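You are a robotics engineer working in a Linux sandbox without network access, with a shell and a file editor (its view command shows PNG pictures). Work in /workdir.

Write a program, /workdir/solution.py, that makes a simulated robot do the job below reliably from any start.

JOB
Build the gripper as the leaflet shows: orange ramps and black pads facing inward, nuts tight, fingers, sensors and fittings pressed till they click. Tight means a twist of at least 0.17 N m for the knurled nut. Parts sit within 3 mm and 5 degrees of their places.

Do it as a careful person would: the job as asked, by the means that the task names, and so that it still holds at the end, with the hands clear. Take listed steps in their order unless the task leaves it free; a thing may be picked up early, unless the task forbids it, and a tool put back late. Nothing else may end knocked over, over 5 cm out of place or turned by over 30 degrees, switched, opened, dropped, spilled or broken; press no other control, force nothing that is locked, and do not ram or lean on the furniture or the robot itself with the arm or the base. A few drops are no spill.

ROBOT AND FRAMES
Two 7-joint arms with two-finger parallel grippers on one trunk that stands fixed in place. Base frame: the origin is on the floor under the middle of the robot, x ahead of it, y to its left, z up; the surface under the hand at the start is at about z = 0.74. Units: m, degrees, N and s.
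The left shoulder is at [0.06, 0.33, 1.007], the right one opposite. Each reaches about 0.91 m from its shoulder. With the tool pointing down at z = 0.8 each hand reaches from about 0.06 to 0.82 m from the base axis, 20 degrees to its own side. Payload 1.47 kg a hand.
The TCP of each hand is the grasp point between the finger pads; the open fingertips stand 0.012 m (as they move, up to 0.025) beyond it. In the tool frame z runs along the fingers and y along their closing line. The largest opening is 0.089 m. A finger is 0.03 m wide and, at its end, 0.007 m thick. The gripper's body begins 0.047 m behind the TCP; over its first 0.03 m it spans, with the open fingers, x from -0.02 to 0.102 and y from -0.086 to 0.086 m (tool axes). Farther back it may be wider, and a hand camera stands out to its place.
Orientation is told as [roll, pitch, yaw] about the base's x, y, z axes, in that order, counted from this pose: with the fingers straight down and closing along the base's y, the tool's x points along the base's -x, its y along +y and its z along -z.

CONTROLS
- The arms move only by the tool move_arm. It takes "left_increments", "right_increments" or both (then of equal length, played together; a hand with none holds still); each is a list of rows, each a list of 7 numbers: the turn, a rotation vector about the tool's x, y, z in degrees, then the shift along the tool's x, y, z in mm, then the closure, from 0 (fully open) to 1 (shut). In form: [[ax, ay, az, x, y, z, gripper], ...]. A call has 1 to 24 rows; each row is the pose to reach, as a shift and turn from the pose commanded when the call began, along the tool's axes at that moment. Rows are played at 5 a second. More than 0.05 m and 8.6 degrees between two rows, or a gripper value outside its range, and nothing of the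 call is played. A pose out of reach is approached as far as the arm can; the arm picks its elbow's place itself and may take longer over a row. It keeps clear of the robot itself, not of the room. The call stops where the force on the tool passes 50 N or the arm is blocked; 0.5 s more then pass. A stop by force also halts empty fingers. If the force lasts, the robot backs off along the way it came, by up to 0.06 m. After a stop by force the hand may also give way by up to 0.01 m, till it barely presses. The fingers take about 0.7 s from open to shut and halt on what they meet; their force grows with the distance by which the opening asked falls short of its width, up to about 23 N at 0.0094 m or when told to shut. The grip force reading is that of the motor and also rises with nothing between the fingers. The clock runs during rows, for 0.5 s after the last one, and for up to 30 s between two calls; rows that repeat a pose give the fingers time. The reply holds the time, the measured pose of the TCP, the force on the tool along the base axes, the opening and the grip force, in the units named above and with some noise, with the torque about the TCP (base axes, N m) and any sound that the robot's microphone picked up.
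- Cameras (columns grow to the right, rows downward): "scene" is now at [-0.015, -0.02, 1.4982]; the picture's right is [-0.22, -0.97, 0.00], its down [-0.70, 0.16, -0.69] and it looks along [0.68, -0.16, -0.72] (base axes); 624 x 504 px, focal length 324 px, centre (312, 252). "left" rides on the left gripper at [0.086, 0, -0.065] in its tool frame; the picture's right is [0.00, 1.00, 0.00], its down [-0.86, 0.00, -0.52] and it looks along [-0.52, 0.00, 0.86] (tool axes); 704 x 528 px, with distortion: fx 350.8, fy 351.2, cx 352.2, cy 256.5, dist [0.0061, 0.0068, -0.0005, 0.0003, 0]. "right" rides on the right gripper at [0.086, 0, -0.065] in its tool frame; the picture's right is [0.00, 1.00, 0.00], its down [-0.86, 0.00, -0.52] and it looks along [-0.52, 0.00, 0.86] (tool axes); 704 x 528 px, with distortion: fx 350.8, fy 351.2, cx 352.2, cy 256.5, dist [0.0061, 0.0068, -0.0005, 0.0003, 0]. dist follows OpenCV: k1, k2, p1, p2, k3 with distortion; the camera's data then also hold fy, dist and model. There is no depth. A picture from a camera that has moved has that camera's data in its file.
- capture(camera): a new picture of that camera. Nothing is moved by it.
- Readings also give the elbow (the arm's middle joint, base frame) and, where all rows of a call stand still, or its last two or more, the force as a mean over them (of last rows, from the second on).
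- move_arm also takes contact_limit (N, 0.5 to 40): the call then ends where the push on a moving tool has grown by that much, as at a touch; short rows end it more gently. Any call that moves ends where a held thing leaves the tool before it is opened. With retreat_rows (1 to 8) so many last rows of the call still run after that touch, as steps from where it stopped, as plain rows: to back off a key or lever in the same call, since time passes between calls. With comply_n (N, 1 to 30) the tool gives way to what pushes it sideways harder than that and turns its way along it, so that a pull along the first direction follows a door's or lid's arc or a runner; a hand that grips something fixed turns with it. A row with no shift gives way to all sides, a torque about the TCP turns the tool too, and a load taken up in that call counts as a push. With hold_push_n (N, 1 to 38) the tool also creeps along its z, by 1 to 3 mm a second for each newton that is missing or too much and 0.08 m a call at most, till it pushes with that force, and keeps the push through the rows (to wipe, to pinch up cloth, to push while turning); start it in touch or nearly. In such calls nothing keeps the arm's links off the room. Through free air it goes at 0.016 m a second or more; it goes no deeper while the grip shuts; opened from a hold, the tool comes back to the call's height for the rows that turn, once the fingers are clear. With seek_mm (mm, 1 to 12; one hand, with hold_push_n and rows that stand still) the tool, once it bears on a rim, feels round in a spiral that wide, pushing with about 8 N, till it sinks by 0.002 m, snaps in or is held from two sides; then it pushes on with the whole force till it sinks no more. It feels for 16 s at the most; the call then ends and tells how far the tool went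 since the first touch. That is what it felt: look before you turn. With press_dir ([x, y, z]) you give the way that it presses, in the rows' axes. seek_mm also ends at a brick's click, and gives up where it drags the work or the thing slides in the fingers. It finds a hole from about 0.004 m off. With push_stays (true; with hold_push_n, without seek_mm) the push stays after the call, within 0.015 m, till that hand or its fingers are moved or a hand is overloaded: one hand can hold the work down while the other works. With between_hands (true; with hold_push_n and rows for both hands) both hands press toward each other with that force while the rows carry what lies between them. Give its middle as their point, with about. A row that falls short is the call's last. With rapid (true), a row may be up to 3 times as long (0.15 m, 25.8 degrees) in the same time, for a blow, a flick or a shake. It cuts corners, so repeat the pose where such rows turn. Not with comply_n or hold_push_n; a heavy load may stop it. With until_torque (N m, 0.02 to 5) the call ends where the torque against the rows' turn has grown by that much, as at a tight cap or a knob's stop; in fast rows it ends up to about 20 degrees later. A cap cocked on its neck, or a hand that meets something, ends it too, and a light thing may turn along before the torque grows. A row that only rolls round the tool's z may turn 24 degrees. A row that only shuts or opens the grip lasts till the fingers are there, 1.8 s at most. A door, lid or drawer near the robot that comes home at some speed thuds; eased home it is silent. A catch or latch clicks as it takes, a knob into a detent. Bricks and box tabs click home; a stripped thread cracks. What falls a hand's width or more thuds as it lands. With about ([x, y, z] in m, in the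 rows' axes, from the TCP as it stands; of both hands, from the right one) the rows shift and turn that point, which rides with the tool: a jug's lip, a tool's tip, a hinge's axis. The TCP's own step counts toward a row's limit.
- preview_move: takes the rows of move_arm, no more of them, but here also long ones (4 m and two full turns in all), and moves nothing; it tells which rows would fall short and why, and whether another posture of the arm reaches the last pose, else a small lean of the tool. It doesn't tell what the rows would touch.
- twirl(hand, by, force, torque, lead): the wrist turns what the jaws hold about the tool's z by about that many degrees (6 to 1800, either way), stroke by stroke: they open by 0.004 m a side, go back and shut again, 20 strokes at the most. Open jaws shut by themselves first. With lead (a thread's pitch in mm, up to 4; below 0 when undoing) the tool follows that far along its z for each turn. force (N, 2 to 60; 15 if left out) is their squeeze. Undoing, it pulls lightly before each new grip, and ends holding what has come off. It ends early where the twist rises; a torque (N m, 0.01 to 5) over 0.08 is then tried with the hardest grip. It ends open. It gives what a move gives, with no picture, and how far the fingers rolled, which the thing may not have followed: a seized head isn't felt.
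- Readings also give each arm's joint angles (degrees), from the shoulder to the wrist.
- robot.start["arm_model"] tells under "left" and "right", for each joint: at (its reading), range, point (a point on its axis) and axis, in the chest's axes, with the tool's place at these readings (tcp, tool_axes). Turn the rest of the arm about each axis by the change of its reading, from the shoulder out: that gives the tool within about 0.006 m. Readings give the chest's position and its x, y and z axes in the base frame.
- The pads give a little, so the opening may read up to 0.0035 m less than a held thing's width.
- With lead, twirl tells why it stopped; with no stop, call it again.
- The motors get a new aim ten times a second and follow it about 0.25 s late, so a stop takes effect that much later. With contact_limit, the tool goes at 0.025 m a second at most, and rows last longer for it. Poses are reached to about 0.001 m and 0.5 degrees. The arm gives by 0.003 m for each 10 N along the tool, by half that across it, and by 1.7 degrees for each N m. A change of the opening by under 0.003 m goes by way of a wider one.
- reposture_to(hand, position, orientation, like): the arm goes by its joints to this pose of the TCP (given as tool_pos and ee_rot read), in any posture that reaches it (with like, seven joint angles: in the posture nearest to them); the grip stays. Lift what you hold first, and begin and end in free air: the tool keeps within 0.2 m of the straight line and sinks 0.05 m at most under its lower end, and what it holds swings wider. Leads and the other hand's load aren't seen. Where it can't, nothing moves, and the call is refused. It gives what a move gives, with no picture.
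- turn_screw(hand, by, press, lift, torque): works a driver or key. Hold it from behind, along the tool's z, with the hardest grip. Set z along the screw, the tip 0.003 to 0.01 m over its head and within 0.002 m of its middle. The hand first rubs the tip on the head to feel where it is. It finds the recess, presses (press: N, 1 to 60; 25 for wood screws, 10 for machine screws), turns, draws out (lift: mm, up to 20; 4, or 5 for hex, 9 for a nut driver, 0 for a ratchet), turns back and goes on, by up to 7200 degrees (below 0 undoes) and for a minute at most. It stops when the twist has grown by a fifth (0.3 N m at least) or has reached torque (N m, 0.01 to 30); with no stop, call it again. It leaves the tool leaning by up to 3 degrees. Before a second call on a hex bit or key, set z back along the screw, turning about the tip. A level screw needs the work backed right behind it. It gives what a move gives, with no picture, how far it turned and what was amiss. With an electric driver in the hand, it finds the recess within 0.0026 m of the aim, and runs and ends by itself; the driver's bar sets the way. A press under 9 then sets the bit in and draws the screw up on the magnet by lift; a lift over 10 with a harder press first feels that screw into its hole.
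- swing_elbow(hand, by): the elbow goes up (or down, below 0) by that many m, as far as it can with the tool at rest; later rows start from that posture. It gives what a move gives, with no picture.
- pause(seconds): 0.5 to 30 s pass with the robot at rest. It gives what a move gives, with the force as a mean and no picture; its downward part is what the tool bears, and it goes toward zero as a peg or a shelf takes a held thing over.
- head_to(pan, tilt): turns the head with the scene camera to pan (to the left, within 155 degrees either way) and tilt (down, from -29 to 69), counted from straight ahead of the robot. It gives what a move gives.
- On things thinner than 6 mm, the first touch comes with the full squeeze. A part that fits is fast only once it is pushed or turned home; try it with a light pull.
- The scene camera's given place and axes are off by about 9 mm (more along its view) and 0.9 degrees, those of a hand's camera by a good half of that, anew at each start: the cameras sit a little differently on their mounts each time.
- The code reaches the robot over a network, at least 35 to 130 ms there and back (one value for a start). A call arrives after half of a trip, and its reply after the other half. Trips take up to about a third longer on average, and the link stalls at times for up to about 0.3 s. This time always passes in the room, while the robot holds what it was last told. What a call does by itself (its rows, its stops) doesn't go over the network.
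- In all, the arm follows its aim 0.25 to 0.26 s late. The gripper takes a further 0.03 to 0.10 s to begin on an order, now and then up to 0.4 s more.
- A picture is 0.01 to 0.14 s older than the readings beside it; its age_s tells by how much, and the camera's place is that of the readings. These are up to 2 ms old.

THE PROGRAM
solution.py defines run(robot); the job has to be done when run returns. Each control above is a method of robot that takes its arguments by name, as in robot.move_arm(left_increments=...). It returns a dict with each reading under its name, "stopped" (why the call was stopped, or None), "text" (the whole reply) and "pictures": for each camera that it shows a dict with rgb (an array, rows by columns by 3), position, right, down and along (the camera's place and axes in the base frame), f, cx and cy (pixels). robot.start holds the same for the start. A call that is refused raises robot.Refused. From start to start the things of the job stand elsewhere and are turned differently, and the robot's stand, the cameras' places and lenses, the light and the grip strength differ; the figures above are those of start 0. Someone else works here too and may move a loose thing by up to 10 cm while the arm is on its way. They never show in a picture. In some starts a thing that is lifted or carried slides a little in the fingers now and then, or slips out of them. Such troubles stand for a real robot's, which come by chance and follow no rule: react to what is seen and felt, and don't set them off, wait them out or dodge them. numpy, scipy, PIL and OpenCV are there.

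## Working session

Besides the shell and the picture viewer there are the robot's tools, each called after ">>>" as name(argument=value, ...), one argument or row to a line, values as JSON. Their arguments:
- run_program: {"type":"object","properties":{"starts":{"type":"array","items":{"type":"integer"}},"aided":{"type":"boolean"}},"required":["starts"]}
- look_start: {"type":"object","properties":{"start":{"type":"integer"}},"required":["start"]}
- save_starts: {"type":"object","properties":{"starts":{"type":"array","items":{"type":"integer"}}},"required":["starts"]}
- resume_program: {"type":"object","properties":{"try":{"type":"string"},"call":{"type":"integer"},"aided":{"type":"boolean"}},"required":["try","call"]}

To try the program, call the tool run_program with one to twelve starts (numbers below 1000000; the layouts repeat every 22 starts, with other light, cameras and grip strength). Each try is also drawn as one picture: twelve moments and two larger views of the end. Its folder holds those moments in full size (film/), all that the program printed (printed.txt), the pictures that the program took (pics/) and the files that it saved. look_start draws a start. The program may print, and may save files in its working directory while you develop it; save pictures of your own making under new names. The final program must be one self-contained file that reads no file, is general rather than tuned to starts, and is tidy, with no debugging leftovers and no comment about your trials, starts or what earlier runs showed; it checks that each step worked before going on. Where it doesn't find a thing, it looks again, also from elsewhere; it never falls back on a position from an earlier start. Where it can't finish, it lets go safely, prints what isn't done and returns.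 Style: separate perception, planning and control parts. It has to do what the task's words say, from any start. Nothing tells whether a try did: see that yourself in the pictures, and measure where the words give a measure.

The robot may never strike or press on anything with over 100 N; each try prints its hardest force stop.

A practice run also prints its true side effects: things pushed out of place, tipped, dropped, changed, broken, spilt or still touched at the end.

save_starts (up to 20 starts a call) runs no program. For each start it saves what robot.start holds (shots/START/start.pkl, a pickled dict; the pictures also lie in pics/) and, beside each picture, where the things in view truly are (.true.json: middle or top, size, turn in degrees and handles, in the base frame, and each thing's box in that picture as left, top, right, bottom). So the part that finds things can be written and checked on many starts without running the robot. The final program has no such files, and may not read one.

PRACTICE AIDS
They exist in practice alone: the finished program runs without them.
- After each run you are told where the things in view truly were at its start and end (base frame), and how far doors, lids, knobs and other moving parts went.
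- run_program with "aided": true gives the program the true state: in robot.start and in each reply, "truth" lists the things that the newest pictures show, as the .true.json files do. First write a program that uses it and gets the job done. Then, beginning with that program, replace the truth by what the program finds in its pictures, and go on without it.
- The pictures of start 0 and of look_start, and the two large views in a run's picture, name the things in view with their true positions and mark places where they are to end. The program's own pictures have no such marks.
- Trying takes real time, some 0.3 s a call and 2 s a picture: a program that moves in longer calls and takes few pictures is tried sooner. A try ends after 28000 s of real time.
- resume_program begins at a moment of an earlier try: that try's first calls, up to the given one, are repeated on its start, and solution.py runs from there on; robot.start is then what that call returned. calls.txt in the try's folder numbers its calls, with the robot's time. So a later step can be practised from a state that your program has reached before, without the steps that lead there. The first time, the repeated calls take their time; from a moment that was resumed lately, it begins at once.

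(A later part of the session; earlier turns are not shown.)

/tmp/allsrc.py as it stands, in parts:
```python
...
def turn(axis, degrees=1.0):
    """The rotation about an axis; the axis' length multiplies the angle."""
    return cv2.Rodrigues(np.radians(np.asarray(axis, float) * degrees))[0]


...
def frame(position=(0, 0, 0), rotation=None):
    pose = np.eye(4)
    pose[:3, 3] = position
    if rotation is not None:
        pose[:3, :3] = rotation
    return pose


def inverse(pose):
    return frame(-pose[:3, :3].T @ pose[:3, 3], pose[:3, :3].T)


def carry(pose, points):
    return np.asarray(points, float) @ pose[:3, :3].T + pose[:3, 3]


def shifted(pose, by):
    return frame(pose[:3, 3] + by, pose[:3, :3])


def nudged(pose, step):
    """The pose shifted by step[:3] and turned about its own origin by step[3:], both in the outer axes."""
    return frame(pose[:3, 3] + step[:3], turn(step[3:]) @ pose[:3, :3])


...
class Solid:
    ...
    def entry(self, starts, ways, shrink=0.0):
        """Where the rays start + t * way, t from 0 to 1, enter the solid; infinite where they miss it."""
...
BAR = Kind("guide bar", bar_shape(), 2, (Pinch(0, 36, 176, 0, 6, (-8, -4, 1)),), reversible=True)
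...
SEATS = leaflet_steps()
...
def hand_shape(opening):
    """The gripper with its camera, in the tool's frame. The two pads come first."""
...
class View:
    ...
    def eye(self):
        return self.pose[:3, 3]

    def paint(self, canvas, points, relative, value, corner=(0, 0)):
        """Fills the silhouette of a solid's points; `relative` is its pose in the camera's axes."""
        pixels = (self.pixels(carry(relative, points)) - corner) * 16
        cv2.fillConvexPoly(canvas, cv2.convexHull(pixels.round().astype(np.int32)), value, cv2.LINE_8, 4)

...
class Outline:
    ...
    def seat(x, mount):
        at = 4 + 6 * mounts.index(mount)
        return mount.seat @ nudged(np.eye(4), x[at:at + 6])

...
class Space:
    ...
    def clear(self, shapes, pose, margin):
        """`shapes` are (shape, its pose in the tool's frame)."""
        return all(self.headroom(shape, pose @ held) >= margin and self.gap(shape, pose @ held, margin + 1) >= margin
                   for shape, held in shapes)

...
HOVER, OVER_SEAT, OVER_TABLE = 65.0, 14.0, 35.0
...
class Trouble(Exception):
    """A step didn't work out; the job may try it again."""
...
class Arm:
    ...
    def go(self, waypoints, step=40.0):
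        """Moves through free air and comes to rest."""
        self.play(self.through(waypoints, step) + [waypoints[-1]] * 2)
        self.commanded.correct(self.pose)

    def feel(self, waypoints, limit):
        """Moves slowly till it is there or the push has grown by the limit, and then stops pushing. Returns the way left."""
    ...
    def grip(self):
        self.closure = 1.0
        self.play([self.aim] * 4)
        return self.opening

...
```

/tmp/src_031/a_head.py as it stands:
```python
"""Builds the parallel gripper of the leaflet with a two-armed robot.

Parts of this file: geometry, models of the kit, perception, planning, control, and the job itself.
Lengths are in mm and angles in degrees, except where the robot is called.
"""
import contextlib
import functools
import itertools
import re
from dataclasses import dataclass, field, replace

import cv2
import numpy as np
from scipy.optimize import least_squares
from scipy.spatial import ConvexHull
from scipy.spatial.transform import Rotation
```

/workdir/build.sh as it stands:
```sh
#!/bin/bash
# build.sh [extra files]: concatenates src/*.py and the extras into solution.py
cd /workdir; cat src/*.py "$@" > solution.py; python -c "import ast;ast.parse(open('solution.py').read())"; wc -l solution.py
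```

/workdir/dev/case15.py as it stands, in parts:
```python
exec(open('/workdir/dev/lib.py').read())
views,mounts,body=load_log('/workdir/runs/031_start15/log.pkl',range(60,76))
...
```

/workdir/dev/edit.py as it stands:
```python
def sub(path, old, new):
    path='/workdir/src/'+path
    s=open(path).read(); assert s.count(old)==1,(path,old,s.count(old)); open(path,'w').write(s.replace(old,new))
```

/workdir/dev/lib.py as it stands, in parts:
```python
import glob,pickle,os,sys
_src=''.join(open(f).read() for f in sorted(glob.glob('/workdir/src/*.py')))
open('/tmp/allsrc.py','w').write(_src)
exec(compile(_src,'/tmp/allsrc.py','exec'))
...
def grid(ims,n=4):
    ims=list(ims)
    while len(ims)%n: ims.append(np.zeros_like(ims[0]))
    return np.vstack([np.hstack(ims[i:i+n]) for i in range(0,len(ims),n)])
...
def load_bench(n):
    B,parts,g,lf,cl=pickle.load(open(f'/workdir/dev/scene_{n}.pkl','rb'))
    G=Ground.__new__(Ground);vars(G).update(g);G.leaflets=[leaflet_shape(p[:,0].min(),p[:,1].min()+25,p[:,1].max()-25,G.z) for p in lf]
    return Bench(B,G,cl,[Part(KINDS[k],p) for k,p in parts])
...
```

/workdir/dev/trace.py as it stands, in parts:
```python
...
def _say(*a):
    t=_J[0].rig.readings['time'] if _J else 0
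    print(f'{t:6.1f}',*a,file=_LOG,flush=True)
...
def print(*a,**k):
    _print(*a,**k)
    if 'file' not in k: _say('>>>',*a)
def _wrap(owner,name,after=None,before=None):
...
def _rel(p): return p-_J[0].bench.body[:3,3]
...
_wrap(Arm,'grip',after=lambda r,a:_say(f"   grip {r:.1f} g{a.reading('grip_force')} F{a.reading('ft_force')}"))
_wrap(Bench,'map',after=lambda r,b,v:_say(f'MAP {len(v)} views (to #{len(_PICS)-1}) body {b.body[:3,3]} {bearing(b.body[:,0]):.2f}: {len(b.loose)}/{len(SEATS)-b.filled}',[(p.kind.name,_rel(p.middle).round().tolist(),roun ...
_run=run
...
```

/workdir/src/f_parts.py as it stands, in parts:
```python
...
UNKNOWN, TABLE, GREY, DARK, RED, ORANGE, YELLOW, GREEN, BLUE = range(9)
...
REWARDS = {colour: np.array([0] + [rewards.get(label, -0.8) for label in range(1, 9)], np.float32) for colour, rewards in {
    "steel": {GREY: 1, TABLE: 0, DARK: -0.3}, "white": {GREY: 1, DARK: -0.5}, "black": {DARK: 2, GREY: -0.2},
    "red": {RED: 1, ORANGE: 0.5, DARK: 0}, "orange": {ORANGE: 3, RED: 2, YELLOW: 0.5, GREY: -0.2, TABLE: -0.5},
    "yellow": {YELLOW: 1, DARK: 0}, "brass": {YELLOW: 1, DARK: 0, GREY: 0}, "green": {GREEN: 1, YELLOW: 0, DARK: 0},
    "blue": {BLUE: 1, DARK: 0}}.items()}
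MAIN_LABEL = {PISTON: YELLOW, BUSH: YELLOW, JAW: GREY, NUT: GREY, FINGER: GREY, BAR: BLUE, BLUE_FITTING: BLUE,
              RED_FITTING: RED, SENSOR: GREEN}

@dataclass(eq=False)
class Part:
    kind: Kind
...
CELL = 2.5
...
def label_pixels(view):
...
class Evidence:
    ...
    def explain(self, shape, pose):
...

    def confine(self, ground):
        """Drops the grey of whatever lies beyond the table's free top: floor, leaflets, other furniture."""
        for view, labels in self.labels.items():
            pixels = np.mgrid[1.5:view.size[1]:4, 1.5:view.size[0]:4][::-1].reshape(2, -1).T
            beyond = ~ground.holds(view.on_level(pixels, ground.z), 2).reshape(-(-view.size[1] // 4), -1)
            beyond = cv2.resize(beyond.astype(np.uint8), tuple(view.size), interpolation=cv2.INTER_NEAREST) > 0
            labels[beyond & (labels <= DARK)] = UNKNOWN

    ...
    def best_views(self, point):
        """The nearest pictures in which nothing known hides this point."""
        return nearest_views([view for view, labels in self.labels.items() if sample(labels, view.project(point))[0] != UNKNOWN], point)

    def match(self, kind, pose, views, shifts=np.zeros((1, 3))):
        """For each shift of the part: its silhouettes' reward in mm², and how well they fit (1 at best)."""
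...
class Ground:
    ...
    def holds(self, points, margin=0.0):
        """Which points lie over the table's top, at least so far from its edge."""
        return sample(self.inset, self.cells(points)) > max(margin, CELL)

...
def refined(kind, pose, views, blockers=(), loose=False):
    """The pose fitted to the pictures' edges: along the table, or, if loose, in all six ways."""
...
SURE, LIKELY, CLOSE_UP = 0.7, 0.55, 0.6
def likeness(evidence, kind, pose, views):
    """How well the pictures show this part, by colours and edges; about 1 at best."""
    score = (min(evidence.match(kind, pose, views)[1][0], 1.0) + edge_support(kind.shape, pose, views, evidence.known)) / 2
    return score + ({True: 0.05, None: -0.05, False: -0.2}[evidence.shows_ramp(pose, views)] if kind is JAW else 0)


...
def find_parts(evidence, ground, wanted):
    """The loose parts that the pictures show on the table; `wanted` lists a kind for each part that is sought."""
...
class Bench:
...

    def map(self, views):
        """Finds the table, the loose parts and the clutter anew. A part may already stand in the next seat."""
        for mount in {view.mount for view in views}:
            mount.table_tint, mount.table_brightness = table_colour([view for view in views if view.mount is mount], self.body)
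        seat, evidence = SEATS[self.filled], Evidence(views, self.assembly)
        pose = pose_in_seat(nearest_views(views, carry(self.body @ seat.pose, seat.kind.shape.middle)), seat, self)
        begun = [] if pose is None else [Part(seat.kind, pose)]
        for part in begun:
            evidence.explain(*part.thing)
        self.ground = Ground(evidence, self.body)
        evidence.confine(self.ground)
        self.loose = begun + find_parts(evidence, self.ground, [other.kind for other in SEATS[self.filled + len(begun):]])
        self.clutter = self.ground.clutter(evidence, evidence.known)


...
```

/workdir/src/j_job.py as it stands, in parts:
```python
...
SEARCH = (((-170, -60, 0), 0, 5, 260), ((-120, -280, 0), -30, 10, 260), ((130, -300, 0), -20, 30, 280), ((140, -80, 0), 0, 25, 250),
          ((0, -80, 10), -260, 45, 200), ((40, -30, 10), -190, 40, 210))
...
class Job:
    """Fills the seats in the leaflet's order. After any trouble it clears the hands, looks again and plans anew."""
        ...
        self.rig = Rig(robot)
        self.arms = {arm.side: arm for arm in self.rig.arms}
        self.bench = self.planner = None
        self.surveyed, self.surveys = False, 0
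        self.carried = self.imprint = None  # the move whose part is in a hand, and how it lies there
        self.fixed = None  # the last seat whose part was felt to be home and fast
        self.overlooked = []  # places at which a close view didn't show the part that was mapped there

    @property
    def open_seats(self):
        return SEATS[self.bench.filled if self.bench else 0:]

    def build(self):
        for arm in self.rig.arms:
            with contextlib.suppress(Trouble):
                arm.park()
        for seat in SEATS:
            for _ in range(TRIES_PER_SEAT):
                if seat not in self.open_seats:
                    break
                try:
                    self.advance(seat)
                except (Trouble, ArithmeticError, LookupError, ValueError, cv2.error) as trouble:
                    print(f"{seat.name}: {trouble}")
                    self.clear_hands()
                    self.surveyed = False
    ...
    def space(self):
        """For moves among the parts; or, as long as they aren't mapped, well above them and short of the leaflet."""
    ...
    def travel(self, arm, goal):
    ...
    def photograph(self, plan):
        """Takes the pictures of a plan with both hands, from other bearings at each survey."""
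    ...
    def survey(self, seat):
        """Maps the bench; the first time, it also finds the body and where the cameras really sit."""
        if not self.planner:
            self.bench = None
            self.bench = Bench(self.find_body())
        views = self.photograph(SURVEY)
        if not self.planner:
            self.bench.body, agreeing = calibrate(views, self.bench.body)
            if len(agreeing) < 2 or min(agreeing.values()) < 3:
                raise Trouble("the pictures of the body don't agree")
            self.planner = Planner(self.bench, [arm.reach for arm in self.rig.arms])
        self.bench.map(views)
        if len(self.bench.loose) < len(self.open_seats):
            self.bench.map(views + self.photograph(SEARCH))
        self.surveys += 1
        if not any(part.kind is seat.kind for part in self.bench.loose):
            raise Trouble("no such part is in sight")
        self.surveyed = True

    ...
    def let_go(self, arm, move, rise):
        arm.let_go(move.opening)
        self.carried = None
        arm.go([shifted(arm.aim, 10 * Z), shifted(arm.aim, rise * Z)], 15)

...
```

```bash
cd /workdir && python - <<'EOF'
exec(open('/workdir/dev/edit.py').read())
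sub('a_head.py','from scipy.optimize','from scipy import ndimage\nfrom scipy.optimize')
sub('f_parts.py','''    def confine(self, ground):''','''    def uncover(self):
        """Brings back what may lie on top of the known things: all but the colour of the uppermost surface at each pixel."""
        pieces = sorted(((solid, pose) for shape, pose in self.known for solid in shape.solids),
                        key=lambda piece: carry(piece[1], piece[0].points)[:, 2].max())
        colours = list(REWARDS)
        for view in self.labels:
            labels = self.labels[view] = label_pixels(view)
            surfaces = np.zeros_like(labels)
            for solid, pose in pieces:
                if carry(inverse(view.pose) @ pose, solid.points)[:, 2].min() > 5:
                    view.paint(surfaces, solid.points, inverse(view.pose) @ pose, 1 + colours.index(solid.colour))
            for number, colour in enumerate(colours, 1):
                area = cv2.dilate((surfaces == number).astype(np.uint8), np.ones((5, 5), np.uint8)) > 0
                if colour == "black":
                    labels[area & (labels == DARK)] = TABLE
                else:
                    labels[area & (REWARDS[colour] >= 0)[labels]] = UNKNOWN

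    def confine(self, ground):''')
sub('f_parts.py','''@dataclass(eq=False)
class Bench:''','''def colour_clumps(evidence, ground, labels):
    """The middles of the largest pieces of the room over the table on whose colour the pictures agree, with that label."""
    points = ground.grid[::2, ::2, None] + np.arange(5, 120, 2 * CELL)[:, None] * Z
    votes, clumps = evidence.votes(points), []
    seen = votes[..., 1:].sum(axis=-1)
    for label in labels:
        numbers, count = ndimage.label((votes[..., label] >= np.maximum(0.65 * seen, 3)) & ground.holds(points))
        for members in (points[numbers == number] for number in 1 + np.argsort(-np.bincount(numbers.ravel())[1:])[:5]):
            if 8 <= len(members) < 800:
                clumps.append((members.mean(axis=0), label))
    return clumps


def tumbled(evidence, kind, middle):
    """The part, however it may lean, that best explains the pictures round a point, with how well it does."""
    views, chance, centred = evidence.best_views(middle), np.random.default_rng(0), frame(-kind.shape.middle)
    places = [frame(middle, rotation) for rotation in Rotation.random(400 if kind.symmetry else 80, chance).as_matrix()]
    for leeway, spread in ((5, 15), (3, 8), (1.5, 0)):
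        shifts, ranked = leeway * np.array(list(itertools.product((0, -1, 1), repeat=3))), []
        for place in places:
            rewards = evidence.match(kind, place @ centred, views[:5], shifts)[0]
            ranked.append((rewards.max(), shifted(place, shifts[rewards.argmax()])))
        best = [place for _, place in sorted(ranked, key=lambda entry: -entry[0])[:8]]
        places = best + [nudged(place, np.r_[0, 0, 0, chance.normal(0, spread, 3)]) for place in best * 12]
    found = []
    for place in best:
        pose = (place @ frame(rotation=turn(X, 180)) if kind.reversible and place[2, 2] < 0 else place) @ centred
        for _ in range(3):
            pose = refined(kind, pose, views, evidence.known, loose=True)
        found.append((likeness(evidence, kind, pose, views), Part(kind, pose)))
    return max(found, key=lambda entry: entry[0])


def find_strays(evidence, ground, wanted):
    """Parts that have come to lie on top of something or lean against it; `wanted` lists a kind for each one."""
    wanted, found = list(wanted), []
    evidence.uncover()
    evidence.confine(ground)
    tried = [tumbled(evidence, kind, middle) for middle, label in colour_clumps(evidence, ground, {MAIN_LABEL[kind] for kind in wanted})
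             for kind in dict.fromkeys(wanted) if MAIN_LABEL[kind] == label]
    for score, part in sorted(tried, key=lambda entry: -entry[0]):
        if score > LIKELY and part.kind in wanted and all(np.linalg.norm(part.middle - other.middle) > 12 for other in found):
            found.append(part)
            wanted.remove(part.kind)
            evidence.explain(*part.thing)
    return found


@dataclass(eq=False)
class Bench:''')
sub('f_parts.py','''    def map(self, views):
        """Finds the table, the loose parts and the clutter anew. A part may already stand in the next seat."""''',
'''    @property
    def missing(self):
        """A kind for each part that is still needed and whose place isn't known."""
        kinds = [seat.kind for seat in SEATS[self.filled:]]
        for part in self.loose:
            kinds.remove(part.kind)
        return kinds

    def map(self, views, thorough=False):
        """Finds the table, the loose parts and the clutter anew. A part may already stand in the next seat."""''')
sub('f_parts.py','''        begun = [] if pose is None else [Part(seat.kind, pose)]
        for part in begun:
''','''        self.loose = [] if pose is None else [Part(seat.kind, pose)]
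        for part in self.loose:
''')
sub('f_parts.py','''        self.loose = begun + find_parts(evidence, self.ground, [other.kind for other in SEATS[self.filled + len(begun):]])
''','''        self.loose += find_parts(evidence, self.ground, self.missing)
        if thorough and self.missing:
            self.loose += find_strays(evidence, self.ground, self.missing)
''')
sub('j_job.py','''        if len(self.bench.loose) < len(self.open_seats):
            self.bench.map(views + self.photograph(SEARCH))''','''        if self.bench.missing:
            self.bench.map(views + self.photograph(SEARCH), thorough=True)''')
EOF
cat > dev/drop.py <<'EOF'

# dev: lets each part fall once over the body
_RNG=[];_DROPPED=set();_bring=Job.bring
def _dropping(self,arm,move):
    if not _RNG: _RNG.append(np.random.default_rng(int(self.bench.body[0,3]*1000)))
    rng=_RNG[0]
    if move.seat and move.seat not in _DROPPED and SEATS.index(move.seat) in DROPS:
        _DROPPED.add(move.seat)
        start=arm.aim;arm.feel([shifted(start,3*Z+15*move.way_out),shifted(start,HOVER*move.way_out)],10)
        top=92 if self.bench.filled>5 else 57;over=self.bench.body[:3,3]
        off=np.r_[rng.uniform(-14,14),rng.uniform(-22,22),0]
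        goal=shifted(move.arrival,off)
        while not self.space().clear([(hand_shape(45),np.eye(4)),(move.part.kind.shape,inverse(move.grip.tool))],goal,5): goal=shifted(goal,4*Z)
        self.travel(arm,goal)
        _say('DROP',move.seat.name,_rel((arm.pose@inverse(move.grip.tool))[:3,3]))
        arm.let_go(move.grip.width+12);arm.go([shifted(arm.aim,60*Z)]);arm.grip()
        raise Trouble('dropped on purpose')
    return _bring(self,arm,move)
Job.bring=_dropping
_wrap(None,'tumbled',after=lambda r,ev,kind,middle:_say(f'   tumbled {kind.name} {_rel(middle)} -> {r[0]:.2f} {_rel(r[1].middle)} axis {r[1].pose[:3,2]}'))
DROPS=range(14)
EOF
sed -i 's/_wrap(Bench,.map.,after=lambda r,b,v:/_wrap(Bench,"map",after=lambda r,b,v,**k:/' dev/trace.py; sed -i 's/\[(p.kind.name,_rel(p.middle).round().tolist(),round(p.pose\[2,2\],2)) for p in b.loose if p.pose\[2,2\]<.99\]/[(p.kind.name,_rel(p.middle).round().tolist(),round(float(p.pose[2,2]),2)) for p in b.loose if p.pose[2,2]<.99 or p.middle[2]>b.body[2,3]+30], "filled",b.filled/' dev/trace.py
python dev/case15.py 2>&1 | sed -n 11p; ./build.sh dev/trace.py dev/drop.py; for n in 0 1 4 6 110 124; do timeout 100 python dev/plan.py $n; done
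```

```text
Traceback (most recent call last):
2326 solution.py
0 [630. -90.]
   piston : u18 gap1.1 R sensor[-37, -80] w12+5 lean0 st470/476 roll-35/49 c6.1 way[0. 0. 1.][-0.01 -0.2   0.98] ->[-110.   90.] lean0 23s 
   guide bar : u66 gap5.6 L guide [-176, 16] w36+7 lean10 st411/444 roll-23/91 c7.4 ->[-131.  171.] lean9 3s 
   right nut : u10 gap9.9 R nut[-78, 6] w25+10 lean10 st423/443 roll53/4 c3.2 ->[-150.  150.] lean10 6s 
   red fitting : u-3 gap15.0 R red fi[122, -66] w16+10 lean10 st593/454 roll22/10 c0.7 ->[-150.  150.] lean10 6s 
 moves 20 66s
1 [680.  10.]
   piston : u12 gap6.2 L piston[-63, 73] w22+10 lean0 st522/458 roll2/0 c3.8 way[0. 0. 1.][-0.09  0.95  0.29] ->[-120.  110.] lean0 10s 
 moves 19 37s
4 [630. -40.]
   piston : u0 gap15.0 R piston[-58, 137] w22+10 lean0 st590/569 roll-12/5 c2.3 5s 
 moves 19 35s
6 [630.  10.]
   piston : u0 gap15.0 L piston[60, 191] w22+10 lean0 st567/583 roll5/7 c2.6 8s 
   left bush : u0 gap11.6 R bush[20, -175] w16+10 lean0 st536/374 roll39/7 c0.2 ->[-160. -160.] lean0 5s 
   right bush : u-1 gap12.0 R bush[85, -49] w16+10 lean10 st596/373 roll17/-69 c0.8 ->[-160. -160.] lean10 5s 
   left nut : u-4 gap9.3 L nut[-34, 107] w25+10 lean20 st436/389 roll-22/-87 c1.4 ->[-160.  160.] lean20 6s 
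 moves 20 57s
110 [630. -90.]
   piston : u16 gap2.1 R sensor[-37, -80] w12+7 lean10 st448/429 roll-39/29 c7.2 way[-0.05 -0.17  0.98][-0.05 -0.17  0.98] ->[-110.   90.] lean10 18s 
   guide bar : u66 gap7.6 L guide [-177, 16] w36+10 lean18 st386/483 roll-20/93 c8.0 way[0. 0. 1.][-0.47 -0.21  0.86] ->[-131.  171.] lean18 3s 
   right nut : u10 gap9.8 R nut[-78, 6] w25+10 lean10 st424/443 roll53/4 c3.3 ->[-150.  150.] lean10 6s 
   red fitting : u-3 gap15.0 R red fi[123, -66] w16+10 lean10 st593/454 roll22/10 c0.7 ->[-150.  150.] lean10 5s 
 moves 20 59s
124 [680.  10.]
   piston : u0 gap15.0 R piston[38, -133] w22+10 lean0 st614/637 roll-35/7 c5.1 7s 
   left jaw : u0 gap15.0 L jaw[61, 154] w12+10 lean0 st627/615 roll-37/138 c6.6 4s 
   right jaw : u6 gap6.9 L jaw[-11, 112] w12+10 lean0 st566/420 roll-74/16 c2.5 ->[-161.  128.] lean0 7s 
   left bush : u0 gap15.0 R bush[5, -193] w16+10 lean0 st566/416 roll6/-7 c0.0 ->[-160. -170.] lean0 5s 
   left bush : u0 gap15.0 L bush[-160, -170] w16+10 lean0 st596/600 roll-0/-30 c3.2 4s 
   right bush : u5 gap7.1 R bush[-82, -56] w16+10 lean10 st488/533 roll53/7 c2.6 ->[-160.  130.] lean10 6s 
   guide bar : u-66 gap9.1 L guide [-176, -23] w36+10 lean19 st468/366 roll-18/-129 c7.6 way[0. 0. 1.][-0.33  0.    0.94] ->[-120.  109.] lean19 3s 
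   blue fitting : u-9 gap13.3 L blue f[151, 50] w16+10 lean40 st599/395 roll9/-63 c2.4 ->[-150.  120.] lean40 7s 
   left sensor : u-2 gap7.1 L sensor[59, 96] w12+10 lean10 st600/421 roll57/-49 c2.3 ->[-150.  120.] lean10 6s 
 moves 21 74s
```

```bash
cd /workdir && python dev/case15.py 2>&1 | sed -n 11,20p; sed 's#/workdir/src/#/tmp/src_031/#; s#/tmp/allsrc.py#/tmp/oldsrc.py#g' dev/lib.py > /tmp/lib_old.py; sed 's#/workdir/dev/lib.py#/tmp/lib_old.py#' dev/plan.py > /tmp/plan_old.py; for n in 0 110 124; do timeout 100 python /tmp/plan_old.py $n; done; python - <<'EOF'
exec(open('/workdir/dev/lib.py').read())
for f in sorted(glob.glob('/workdir/dev/scene_*.pkl')):
    b=load_bench(f.split('_')[-1][:-4]);p=[p for p in b.loose if p.kind is BAR][0];print(f[-8:],(p.middle-b.body[:3,3]).round(1),p.pose[2,:3])
EOF
```

```text
Traceback (most recent call last):
  File "/workdir/dev/case15.py", line 20, in <module>
    gs=list(carrying_grips(part,sp.floor));print(len(gs))
            ~~~~~~~~~~~~~~^^^^^^^^^^^^^^^
TypeError: carrying_grips() missing 2 required positional arguments: 'height' and 'righting'
0 [630. -90.]
   piston : u13 gap1.2 R sensor[-37, -80] w12+5 lean10 st449/436 roll-39/48 c6.0 way[-0.05 -0.17  0.98][-0.05 -0.17  0.98] ->[-110.   90.] lean10 30s 
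   guide bar : u65 gap8.0 L guide [-176, 16] w36+10 lean18 st385/486 roll-19/93 c5.7 way[0. 0. 1.][-0.31 -0.    0.95] ->[-131.  171.] lean18 3s 
   right nut : u9 gap8.9 R nut[-78, 6] w25+10 lean10 st424/444 roll53/4 c3.5 ->[-150.  150.] lean10 7s 
   red fitting : u-3 gap15.0 R red fi[122, -66] w16+10 lean10 st593/454 roll22/10 c0.7 ->[-150.  150.] lean10 4s 
 moves 20 79s
110 [630. -90.]
   piston : u16 gap2.1 R sensor[-37, -80] w12+7 lean10 st448/428 roll-39/26 c6.9 way[-0.05 -0.17  0.98][-0.05 -0.17  0.98] ->[-110.   90.] lean10 23s 
   guide bar : u65 gap7.6 L guide [-177, 16] w36+10 lean18 st386/483 roll-19/93 c5.8 way[0. 0. 1.][-0.47 -0.21  0.86] ->[-131.  171.] lean18 3s 
   right nut : u9 gap8.8 R nut[-78, 6] w25+10 lean10 st425/444 roll53/4 c3.5 ->[-150.  150.] lean10 8s 
 moves 20 70s
124 [680.  10.]
   piston : u0 gap15.0 R piston[38, -133] w22+10 lean0 st614/637 roll-35/7 c5.1 4s 
   left jaw : u0 gap15.0 L jaw[61, 154] w12+10 lean0 st627/615 roll-37/138 c6.6 4s 
   right jaw : u6 gap6.9 L jaw[-11, 112] w12+10 lean0 st566/420 roll-74/10 c2.5 ->[-162.  128.] lean0 7s 
   left bush : u-0 gap15.0 R bush[5, -193] w16+10 lean0 st566/416 roll6/-7 c0.0 ->[-160. -170.] lean0 6s 
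   left bush : u0 gap15.0 L bush[-160, -170] w16+10 lean0 st596/600 roll-0/-30 c3.2 4s 
   right bush : u5 gap7.1 R bush[-82, -56] w16+10 lean10 st488/533 roll53/7 c2.7 ->[-160.  130.] lean10 7s 
   guide bar : u-65 gap9.1 L guide [-176, -23] w36+10 lean19 st467/367 roll-18/-129 c5.4 way[0. 0. 1.][-0.33 -0.    0.94] ->[-120.  109.] lean19 3s 
   blue fitting : u-9 gap13.3 L blue f[151, 50] w16+10 lean40 st599/395 roll9/-63 c2.4 ->[-150.  120.] lean40 7s 
   left sensor : u-2 gap7.1 L sensor[59, 96] w12+10 lean10 st600/418 roll57/-45 c2.3 ->[-150.  120.] lean10 6s 
   right sensor : u4 gap9.4 L sensor[88, 62] w14+10 lean10 st633/403 roll54/-30 c3.5 ->[-150.  120.] lean10 4s 
 moves 21 78s
ne_0.pkl [-176.5   16.1   11.1] [ 0.48 -0.    0.88]
ne_1.pkl [-157.6  -20.9   16.8] [ 0.01 -0.    1.  ]
_110.pkl [-176.7   15.8   11. ] [ 0.47 -0.    0.88]
_111.pkl [-157.5  -21.    16.8] [ 0.01 -0.    1.  ]
_112.pkl [-142.6   26.1   17. ] [-0.02 -0.    1.  ]
_113.pkl [-103.7   -6.4    2.8] [ 0.01 -0.    1.  ]
_123.pkl [-154.9  -17.6   16.9] [0.02 0.   1.  ]
_124.pkl [-175.6  -22.6   11.6] [ 0.5  -0.    0.87]
_126.pkl [-175.8   19.8   11.9] [ 0.51 -0.    0.86]
_127.pkl [-154.2  -82.1   12.7] [0.56 0.   0.83]
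_130.pkl [-142.6   42.8   16.6] [0.01 0.11 0.99]
_131.pkl [-152.4  -25.5   16.8] [0.01 0.   1.  ]
ne_2.pkl [-142.6   26.2   16.9] [-0.01 -0.    1.  ]
ne_3.pkl [-103.6   -6.5    3. ] [ 0. -0.  1.]
ne_4.pkl [-146.3  -41.    16.8] [0.02 0.   1.  ]
ne_5.pkl [-142.2  -23.2   16.9] [ 0.02 -0.    1.  ]
ne_6.pkl [-150.     0.2   17. ] [0.02 0.   1.  ]
ne_8.pkl [-141.3   -8.8   16.8] [ 0.02 -0.    1.  ]
```

```bash
cd /workdir && sed -i 's/^DROPS=range(14)/DROPS=[]/; s/    rng=_RNG\[0\]/    rng=_RNG[0]\n    if not DROPS: DROPS.extend(rng.permutation(14)[:6].tolist());_say("DROPS",sorted(DROPS))/' dev/drop.py && ./build.sh dev/trace.py dev/drop.py
```

```text
2327 solution.py
```

>>> run_program(
  starts=[0,4,5,7,15,21],
  aided=true,
)

```text
start 0: the program ran to its end; ended at 3351 s after 1259 calls; force stops 0; side effects: none; picture: runs/032_start0/film.png
truly, at the start (base frame, m): brass piston middle [0.548, 0.049, 0.752], turned -148.0 degrees; guide bar middle [0.453, -0.074, 0.751], turned -90.0 degrees; sliding jaw middle [0.486, 0.115, 0.758], turned -133.0 degrees; spacer bush middle [0.603, 0.025, 0.748], turned 13.0 degrees; sliding jaw middle [0.601, -0.232, 0.758], turned 130.0 degrees; spacer bush middle [0.704, -0.382, 0.748], turned -87.0 degrees; gripper finger middle [0.775, 0.018, 0.766], turned 63.0 degrees; knurled nut middle [0.552, -0.084, 0.748], turned 143.0 degrees; jaw sensor middle [0.593, -0.17, 0.754], turned -107.0 degrees; blue air fitting middle [0.625, 0.137, 0.753], turned -151.0 degrees; gripper finger middle [0.523, -0.166, 0.766], turned 53.0 degrees; knurled nut middle [0.741, -0.23, 0.748], turned -28.0 degrees; jaw sensor middle [0.782, -0.08, 0.754], turned -82.0 degrees; red air fitting middle [0.752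, -0.156, 0.753], turned -125.0 degrees; yellow fuse plug middle [0.55, -0.46, 0.753], turned -90.0 degrees; blue relay middle [0.62, -0.46, 0.76], turned -90.0 degrees
truly, at the end (base frame, m): brass piston middle [0.63, -0.09, 0.804], turned -144.0 degrees; guide bar middle [0.453, -0.074, 0.751], turned -90.0 degrees; sliding jaw middle [0.622, -0.061, 0.803], turned 91.0 degrees; spacer bush middle [0.603, 0.025, 0.748], turned 13.0 degrees; sliding jaw middle [0.47, 0.13, 0.758], turned 180.0 degrees; gripper finger middle [0.775, 0.018, 0.766], turned 63.0 degrees; knurled nut middle [0.49, 0.071, 0.748], turned 43.0 degrees; jaw sensor middle [0.522, 0.0, 0.754], turned -152.0 degrees; blue air fitting middle [0.625, 0.137, 0.753], turned -151.0 degrees; gripper finger middle [0.523, -0.166, 0.766], turned 53.0 degrees; knurled nut middle [0.741, -0.23, 0.748], turned -28.0 degrees; jaw sensor middle [0.782, -0.08, 0.754], turned -82.0 degrees; red air fitting middle [0.752, -0.156, 0.753], turned -125.0 degrees; brown fuse plug middle [0.485, -0.52, 0.753], turned -90.0 degrees; red fuse plug middle [0.55, -0.52, 0.753], turned -90.0 degrees; yellow fuse plug middle [0.55, -0.46, 0.753], turned -90.0 degrees
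piston: dropped on purpose
left jaw: dropped on purpose
left jaw: the part doesn't go in
left jaw: the part doesn't go in
left jaw: the part doesn't go in
left jaw: the part doesn't go in
left jaw: the part doesn't go in
left jaw: the part doesn't go in
left jaw: the part doesn't go in
left jaw: the part doesn't go in
left jaw: the part doesn't go in
left jaw: the part doesn't go in
left jaw: the part doesn't go in
left jaw: the part doesn't go in
Not done: left jaw, right jaw, left bush, right bush, guide bar, left nut, right nut, blue fitting, red fitting, left sensor, right sensor, left finger, right finger
real 4569 cpu 1034

start 4: the program ran to its end; ended at 3606 s after 1506 calls; force stops 0; side effects: none; picture: runs/032_start4/film.png
truly, at the start (base frame, m): brass piston middle [0.572, 0.096, 0.752], turned -179.0 degrees; guide bar middle [0.484, -0.081, 0.757], turned -92.0 degrees; sliding jaw middle [0.566, -0.152, 0.758], turned -114.0 degrees; spacer bush middle [0.678, 0.098, 0.748], turned 149.0 degrees; sliding jaw middle [0.762, -0.052, 0.758], turned -43.0 degrees; spacer bush middle [0.571, -0.288, 0.748], turned 154.0 degrees; gripper finger middle [0.558, 0.192, 0.766], turned 90.0 degrees; knurled nut middle [0.757, 0.152, 0.748], turned 48.0 degrees; jaw sensor middle [0.71, 0.004, 0.754], turned 114.0 degrees; blue air fitting middle [0.648, -0.164, 0.753], turned 88.0 degrees; gripper finger middle [0.773, -0.26, 0.766], turned 122.0 degrees; knurled nut middle [0.496, -0.282, 0.748], turned 37.0 degrees; jaw sensor middle [0.532, -0.055, 0.754], turned 25.0 degrees; red air fitting middle [0.589, -0.197, 0.753], turned 125.0 degrees
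truly, at the end (base frame, m): guide bar middle [0.63, -0.041, 0.811], turned -90.0 degrees; sliding jaw middle [0.63, -0.07, 0.81], turned -90.0 degrees; spacer bush middle [0.63, 0.036, 0.8], turned -162.0 degrees; gripper finger middle [0.63, -0.01, 0.841], turned 90.0 degrees; knurled nut middle [0.63, 0.036, 0.822], turned 141.0 degrees; jaw sensor middle [0.59, 0.016, 0.798], turned 90.0 degrees; blue air fitting middle [0.59, -0.021, 0.797], turned 163.0 degrees; gripper finger middle [0.63, -0.071, 0.841], turned -91.0 degrees; knurled nut middle [0.63, -0.116, 0.822], turned 139.0 degrees; jaw sensor middle [0.59, -0.096, 0.798], turned 90.0 degrees; red air fitting middle [0.59, -0.059, 0.797], turned 42.0 degrees; retaining bar middle [0.485, -0.66, 0.761], turned -90.0 degrees; brown fuse plug middle [0.485, -0.47, 0.753], turned -90.0 degrees; red fuse plug middle [0.55, -0.47, 0.753], turned -90.0 degrees; yellow fuse plug middle [0.55, -0.41, 0.753], turned -90.0 degrees; orange relay middle [0.62, -0.47, 0.76], turned -90.0 degrees
right jaw: the part isn't where it was
left bush: dropped on purpose
left nut: dropped on purpose
right nut: there is no way to take such a part
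right nut: no such part is in sight
right nut: no such part is in sight
right nut: no such part is in sight
right nut: no such part is in sight
right nut: no such part is in sight
right nut: the part isn't where it was
right nut: the fingers didn't close on the part
right nut: dropped on purpose
right nut: the part isn't where it was
red fitting: the right hand was held up: stopped in row 10 (right hand): the held thing left the tool; the commanded pose is now the measured one
right sensor: dropped on purpose
right finger: dropped on purpose
The gripper is built.
real 4289 cpu 618

start 5: the program ran to its end; ended at 2313 s after 976 calls; force stops 0; side effects: none; picture: runs/032_start5/film.png
truly, at the start (base frame, m): brass piston middle [0.496, 0.109, 0.752], turned 5.0 degrees; guide bar middle [0.488, -0.063, 0.757], turned -82.0 degrees; sliding jaw middle [0.756, 0.031, 0.758], turned 105.0 degrees; spacer bush middle [0.667, 0.142, 0.748], turned 2.0 degrees; sliding jaw middle [0.754, -0.292, 0.758], turned 78.0 degrees; spacer bush middle [0.723, -0.183, 0.748], turned 22.0 degrees; gripper finger middle [0.666, 0.082, 0.766], turned -112.0 degrees; knurled nut middle [0.496, 0.062, 0.748], turned -121.0 degrees; jaw sensor middle [0.719, -0.115, 0.754], turned 132.0 degrees; blue air fitting middle [0.71, -0.052, 0.753], turned 148.0 degrees; gripper finger middle [0.412, -0.042, 0.766], turned 174.0 degrees; knurled nut middle [0.59, -0.309, 0.748], turned -44.0 degrees; jaw sensor middle [0.588, -0.251, 0.754], turned 161.0 degrees; red air fitting middle [0.662, -0.206, 0.753], turned 89.0 degrees; yellow fuse plug middle [0.55, -0.41, 0.753], turned -90.0 degrees; brown fuse plug middle [0.485, -0.47, 0.753], turned -90.0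 degrees
truly, at the end (base frame, m): brass piston middle [0.63, -0.04, 0.804], turned -25.0 degrees; guide bar middle [0.488, -0.063, 0.757], turned -82.0 degrees; sliding jaw middle [0.63, -0.094, 0.806], turned 90.0 degrees; spacer bush middle [0.667, 0.142, 0.748], turned 2.0 degrees; sliding jaw middle [0.63, -0.011, 0.81], turned 90.0 degrees; spacer bush middle [0.723, -0.183, 0.748], turned 22.0 degrees; gripper finger middle [0.666, 0.082, 0.766], turned -112.0 degrees; knurled nut middle [0.496, 0.062, 0.748], turned -121.0 degrees; jaw sensor middle [0.719, -0.115, 0.754], turned 132.0 degrees; blue air fitting middle [0.71, -0.052, 0.753], turned 148.0 degrees; gripper finger middle [0.412, -0.042, 0.766], turned 174.0 degrees; knurled nut middle [0.59, -0.309, 0.748], turned -44.0 degrees; jaw sensor middle [0.588, -0.251, 0.754], turned 161.0 degrees; red air fitting middle [0.662, -0.206, 0.753], turned 89.0 degrees; retaining bar middle [0.485, -0.66, 0.761], turned -90.0 degrees; brown fuse plug middle [0.485, -0.47, 0.753], turned -90.0 degrees
right jaw: dropped on purpose
right jaw: the fingers met something on their way to the part
right jaw: the part isn't where it was
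right jaw: the fingers met something on their way to the part
right jaw: no such part is in sight
right jaw: the fingers met something on their way to the part
right jaw: there is no way to take such a part
right jaw: no such part is in sight
right jaw: no such part is in sight
right jaw: the fingers met something on their way to the part
right jaw: need at least one array to concatenate
right jaw: the fingers met something on their way to the part
right jaw: no such part is in sight
Not done: right jaw, left bush, right bush, guide bar, left nut, right nut, blue fitting, red fitting, left sensor, right sensor, left finger, right finger
real 3022 cpu 795

start 7: the program ran to its end; ended at 2199 s after 879 calls; force stops 0; side effects: none; picture: runs/032_start7/film.png
truly, at the start (base frame, m): brass piston middle [0.476, 0.085, 0.752], turned 53.0 degrees; guide bar middle [0.478, -0.128, 0.757], turned -99.0 degrees; sliding jaw middle [0.683, 0.008, 0.758], turned 23.0 degrees; spacer bush middle [0.678, -0.05, 0.748], turned -141.0 degrees; sliding jaw middle [0.526, -0.357, 0.758], turned 57.0 degrees; spacer bush middle [0.55, -0.224, 0.748], turned -173.0 degrees; gripper finger middle [0.75, -0.122, 0.766], turned -70.0 degrees; knurled nut middle [0.462, 0.024, 0.748], turned -131.0 degrees; jaw sensor middle [0.547, -0.112, 0.754], turned -86.0 degrees; blue air fitting middle [0.508, 0.038, 0.753], turned 49.0 degrees; gripper finger middle [0.742, -0.332, 0.766], turned -166.0 degrees; knurled nut middle [0.701, -0.141, 0.748], turned 100.0 degrees; jaw sensor middle [0.689, -0.302, 0.754], turned 63.0 degrees; red air fitting middle [0.501, -0.255, 0.753], turned 40.0 degrees; yellow fuse plug middle [0.55, -0.51, 0.753], turned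 -90.0 degrees; blue relay middle [0.62, -0.51, 0.76], turned -90.0 degrees
truly, at the end (base frame, m): brass piston middle [0.63, -0.14, 0.804], turned 23.0 degrees; guide bar middle [0.581, 0.009, 0.743], turned 10.0 degrees; sliding jaw middle [0.63, -0.11, 0.81], turned 90.0 degrees; spacer bush middle [0.678, -0.05, 0.748], turned -141.0 degrees; sliding jaw middle [0.629, -0.17, 0.814], turned -119.0 degrees; gripper finger middle [0.75, -0.122, 0.766], turned -70.0 degrees; knurled nut middle [0.462, 0.024, 0.748], turned -131.0 degrees; jaw sensor middle [0.547, -0.112, 0.754], turned -86.0 degrees; blue air fitting middle [0.508, 0.038, 0.753], turned 49.0 degrees; gripper finger middle [0.742, -0.332, 0.766], turned -166.0 degrees; red air fitting middle [0.501, -0.255, 0.753], turned 40.0 degrees; brown fuse plug middle [0.485, -0.57, 0.753], turned -90.0 degrees; red fuse plug middle [0.55, -0.57, 0.753], turned -90.0 degrees; yellow fuse plug middle [0.55, -0.51, 0.753], turned -90.0 degrees; orange relay middle [0.62, -0.57, 0.76], turned -90.0 degrees; blue relay middle [0.62, -0.51, 0.76], turned -90.0 degrees
left jaw: dropped on purpose
right jaw: there is no way to take such a part
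right jaw: there is no way to take such a part
right jaw: dropped on purpose
right jaw: no such part is in sight
right jaw: no such part is in sight
right jaw: there is no way to take such a part
right jaw: no such part is in sight
right jaw: the part isn't where it was
right jaw: no such part is in sight
right jaw: no such part is in sight
right jaw: the part isn't where it was
right jaw: there is no way to take such a part
Not done: right jaw, left bush, right bush, guide bar, left nut, right nut, blue fitting, red fitting, left sensor, right sensor, left finger, right finger
real 2903 cpu 826

start 15: the program ran to its end; ended at 2002 s after 983 calls; force stops 0; side effects: none; picture: runs/032_start15/film.png
truly, at the start (base frame, m): brass piston middle [0.636, 0.038, 0.752], turned -104.0 degrees; guide bar middle [0.484, -0.08, 0.757], turned -88.0 degrees; sliding jaw middle [0.756, -0.136, 0.758], turned -176.0 degrees; spacer bush middle [0.694, -0.148, 0.748], turned 161.0 degrees; sliding jaw middle [0.542, -0.058, 0.758], turned -1.0 degrees; spacer bush middle [0.616, -0.243, 0.748], turned 96.0 degrees; gripper finger middle [0.557, 0.03, 0.766], turned -59.0 degrees; knurled nut middle [0.49, 0.115, 0.748], turned -105.0 degrees; jaw sensor middle [0.429, -0.132, 0.754], turned -78.0 degrees; blue air fitting middle [0.535, 0.129, 0.753], turned -177.0 degrees; gripper finger middle [0.627, -0.396, 0.766], turned 180.0 degrees; knurled nut middle [0.708, -0.391, 0.748], turned -169.0 degrees; jaw sensor middle [0.482, -0.241, 0.754], turned 123.0 degrees; red air fitting middle [0.663, -0.288, 0.753], turned -125.0 degrees; yellow fuse plug middle [0.55, -0.46, 0.753], turned -90.0 degrees
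truly, at the end (base frame, m): brass piston middle [0.63, -0.09, 0.804], turned -119.0 degrees; guide bar middle [0.598, -0.099, 0.802], turned -90.0 degrees; sliding jaw middle [0.63, -0.119, 0.81], turned -90.0 degrees; spacer bush middle [0.63, -0.166, 0.8], turned -135.0 degrees; sliding jaw middle [0.63, -0.061, 0.81], turned 90.0 degrees; spacer bush middle [0.63, -0.014, 0.8], turned 48.0 degrees; gripper finger middle [0.557, 0.03, 0.766], turned -59.0 degrees; knurled nut middle [0.49, 0.115, 0.748], turned -105.0 degrees; jaw sensor middle [0.429, -0.132, 0.754], turned -78.0 degrees; blue air fitting middle [0.535, 0.129, 0.753], turned -177.0 degrees; gripper finger middle [0.627, -0.396, 0.766], turned 180.0 degrees; knurled nut middle [0.708, -0.391, 0.748], turned -169.0 degrees; jaw sensor middle [0.482, -0.241, 0.754], turned 123.0 degrees; brown fuse plug middle [0.485, -0.52, 0.753], turned -90.0 degrees; red fuse plug middle [0.55, -0.52, 0.753], turned -90.0 degrees; yellow fuse plug middle [0.55, -0.46, 0.753], turned -90.0 degrees
right jaw: dropped on purpose
left bush: dropped on purpose
right bush: dropped on purpose
guide bar: dropped on purpose
guide bar: there is no way to take such a part
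guide bar: there is no way to take such a part
guide bar: there is no way to take such a part
guide bar: there is no way to take such a part
guide bar: there is no way to take such a part
guide bar: there is no way to take such a part
guide bar: there is no way to take such a part
guide bar: there is no way to take such a part
guide bar: there is no way to take such a part
guide bar: there is no way to take such a part
guide bar: there is no way to take such a part
guide bar: there is no way to take such a part
guide bar: there is no way to take such a part
Not done: guide bar, left nut, right nut, blue fitting, red fitting, left sensor, right sensor, left finger, right finger
real 2073 cpu 267

start 21: the program ran to its end; ended at 3505 s after 1440 calls; force stops 0; side effects: none; picture: runs/032_start21/film.png
truly, at the start (base frame, m): brass piston middle [0.629, 0.065, 0.752], turned -173.0 degrees; guide bar middle [0.478, -0.066, 0.757], turned -88.0 degrees; sliding jaw middle [0.682, 0.161, 0.758], turned -89.0 degrees; spacer bush middle [0.533, 0.165, 0.748], turned 7.0 degrees; sliding jaw middle [0.536, -0.088, 0.758], turned -24.0 degrees; spacer bush middle [0.735, -0.112, 0.748], turned 136.0 degrees; gripper finger middle [0.454, 0.054, 0.766], turned 100.0 degrees; knurled nut middle [0.739, 0.145, 0.748], turned 71.0 degrees; jaw sensor middle [0.674, 0.079, 0.754], turned -127.0 degrees; blue air fitting middle [0.503, 0.221, 0.753], turned -24.0 degrees; gripper finger middle [0.693, -0.127, 0.766], turned -95.0 degrees; knurled nut middle [0.655, -0.26, 0.748], turned 56.0 degrees; jaw sensor middle [0.561, -0.28, 0.754], turned 107.0 degrees; red air fitting middle [0.769, 0.026, 0.753], turned 40.0 degrees; yellow fuse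 plug middle [0.55, -0.41, 0.753], turned -90.0 degrees; blue relay middle [0.62, -0.41, 0.76], turned -90.0 degrees
truly, at the end (base frame, m): guide bar middle [0.63, -0.04, 0.811], turned -90.0 degrees; sliding jaw middle [0.63, -0.07, 0.81], turned -90.0 degrees; spacer bush middle [0.63, 0.035, 0.8], turned -23.0 degrees; gripper finger middle [0.63, -0.009, 0.841], turned 90.0 degrees; knurled nut middle [0.63, 0.036, 0.822], turned 46.0 degrees; jaw sensor middle [0.59, 0.016, 0.798], turned 90.0 degrees; blue air fitting middle [0.59, -0.021, 0.797], turned -119.0 degrees; gripper finger middle [0.63, -0.071, 0.841], turned -90.0 degrees; knurled nut middle [0.63, -0.116, 0.822], turned 86.0 degrees; jaw sensor middle [0.59, -0.096, 0.798], turned -90.0 degrees; red air fitting middle [0.59, -0.059, 0.797], turned -65.0 degrees; brown fuse plug middle [0.485, -0.47, 0.753], turned -90.0 degrees; retaining bar middle [0.485, -0.66, 0.761], turned -90.0 degrees; red fuse plug middle [0.55, -0.47, 0.753], turned -90.0 degrees; yellow fuse plug middle [0.55, -0.41, 0.753], turned -90.0 degrees; orange relay middle [0.62, -0.47, 0.76], turned -90.0 degrees
piston: the right hand was held up: stopped in row 16 (right hand): the held thing left the tool; the commanded pose is now the measured one
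right nut: the right hand was held up: stopped in row 16 (right hand): the held thing left the tool; the commanded pose is now the measured one
blue fitting: dropped on purpose
blue fitting: there is no way to take such a part
blue fitting: there is no way to take such a part
blue fitting: there is no way to take such a part
left sensor: dropped on purpose
right sensor: dropped on purpose
right finger: dropped on purpose
right finger: no such part is in sight
right finger: no such part is in sight
right finger: no such part is in sight
right finger: there is no way to take such a part
right finger: no such part is in sight
right finger: the part isn't where it was
right finger: the fingers didn't close on the part
The gripper is built.
real 4676 cpu 1158
```

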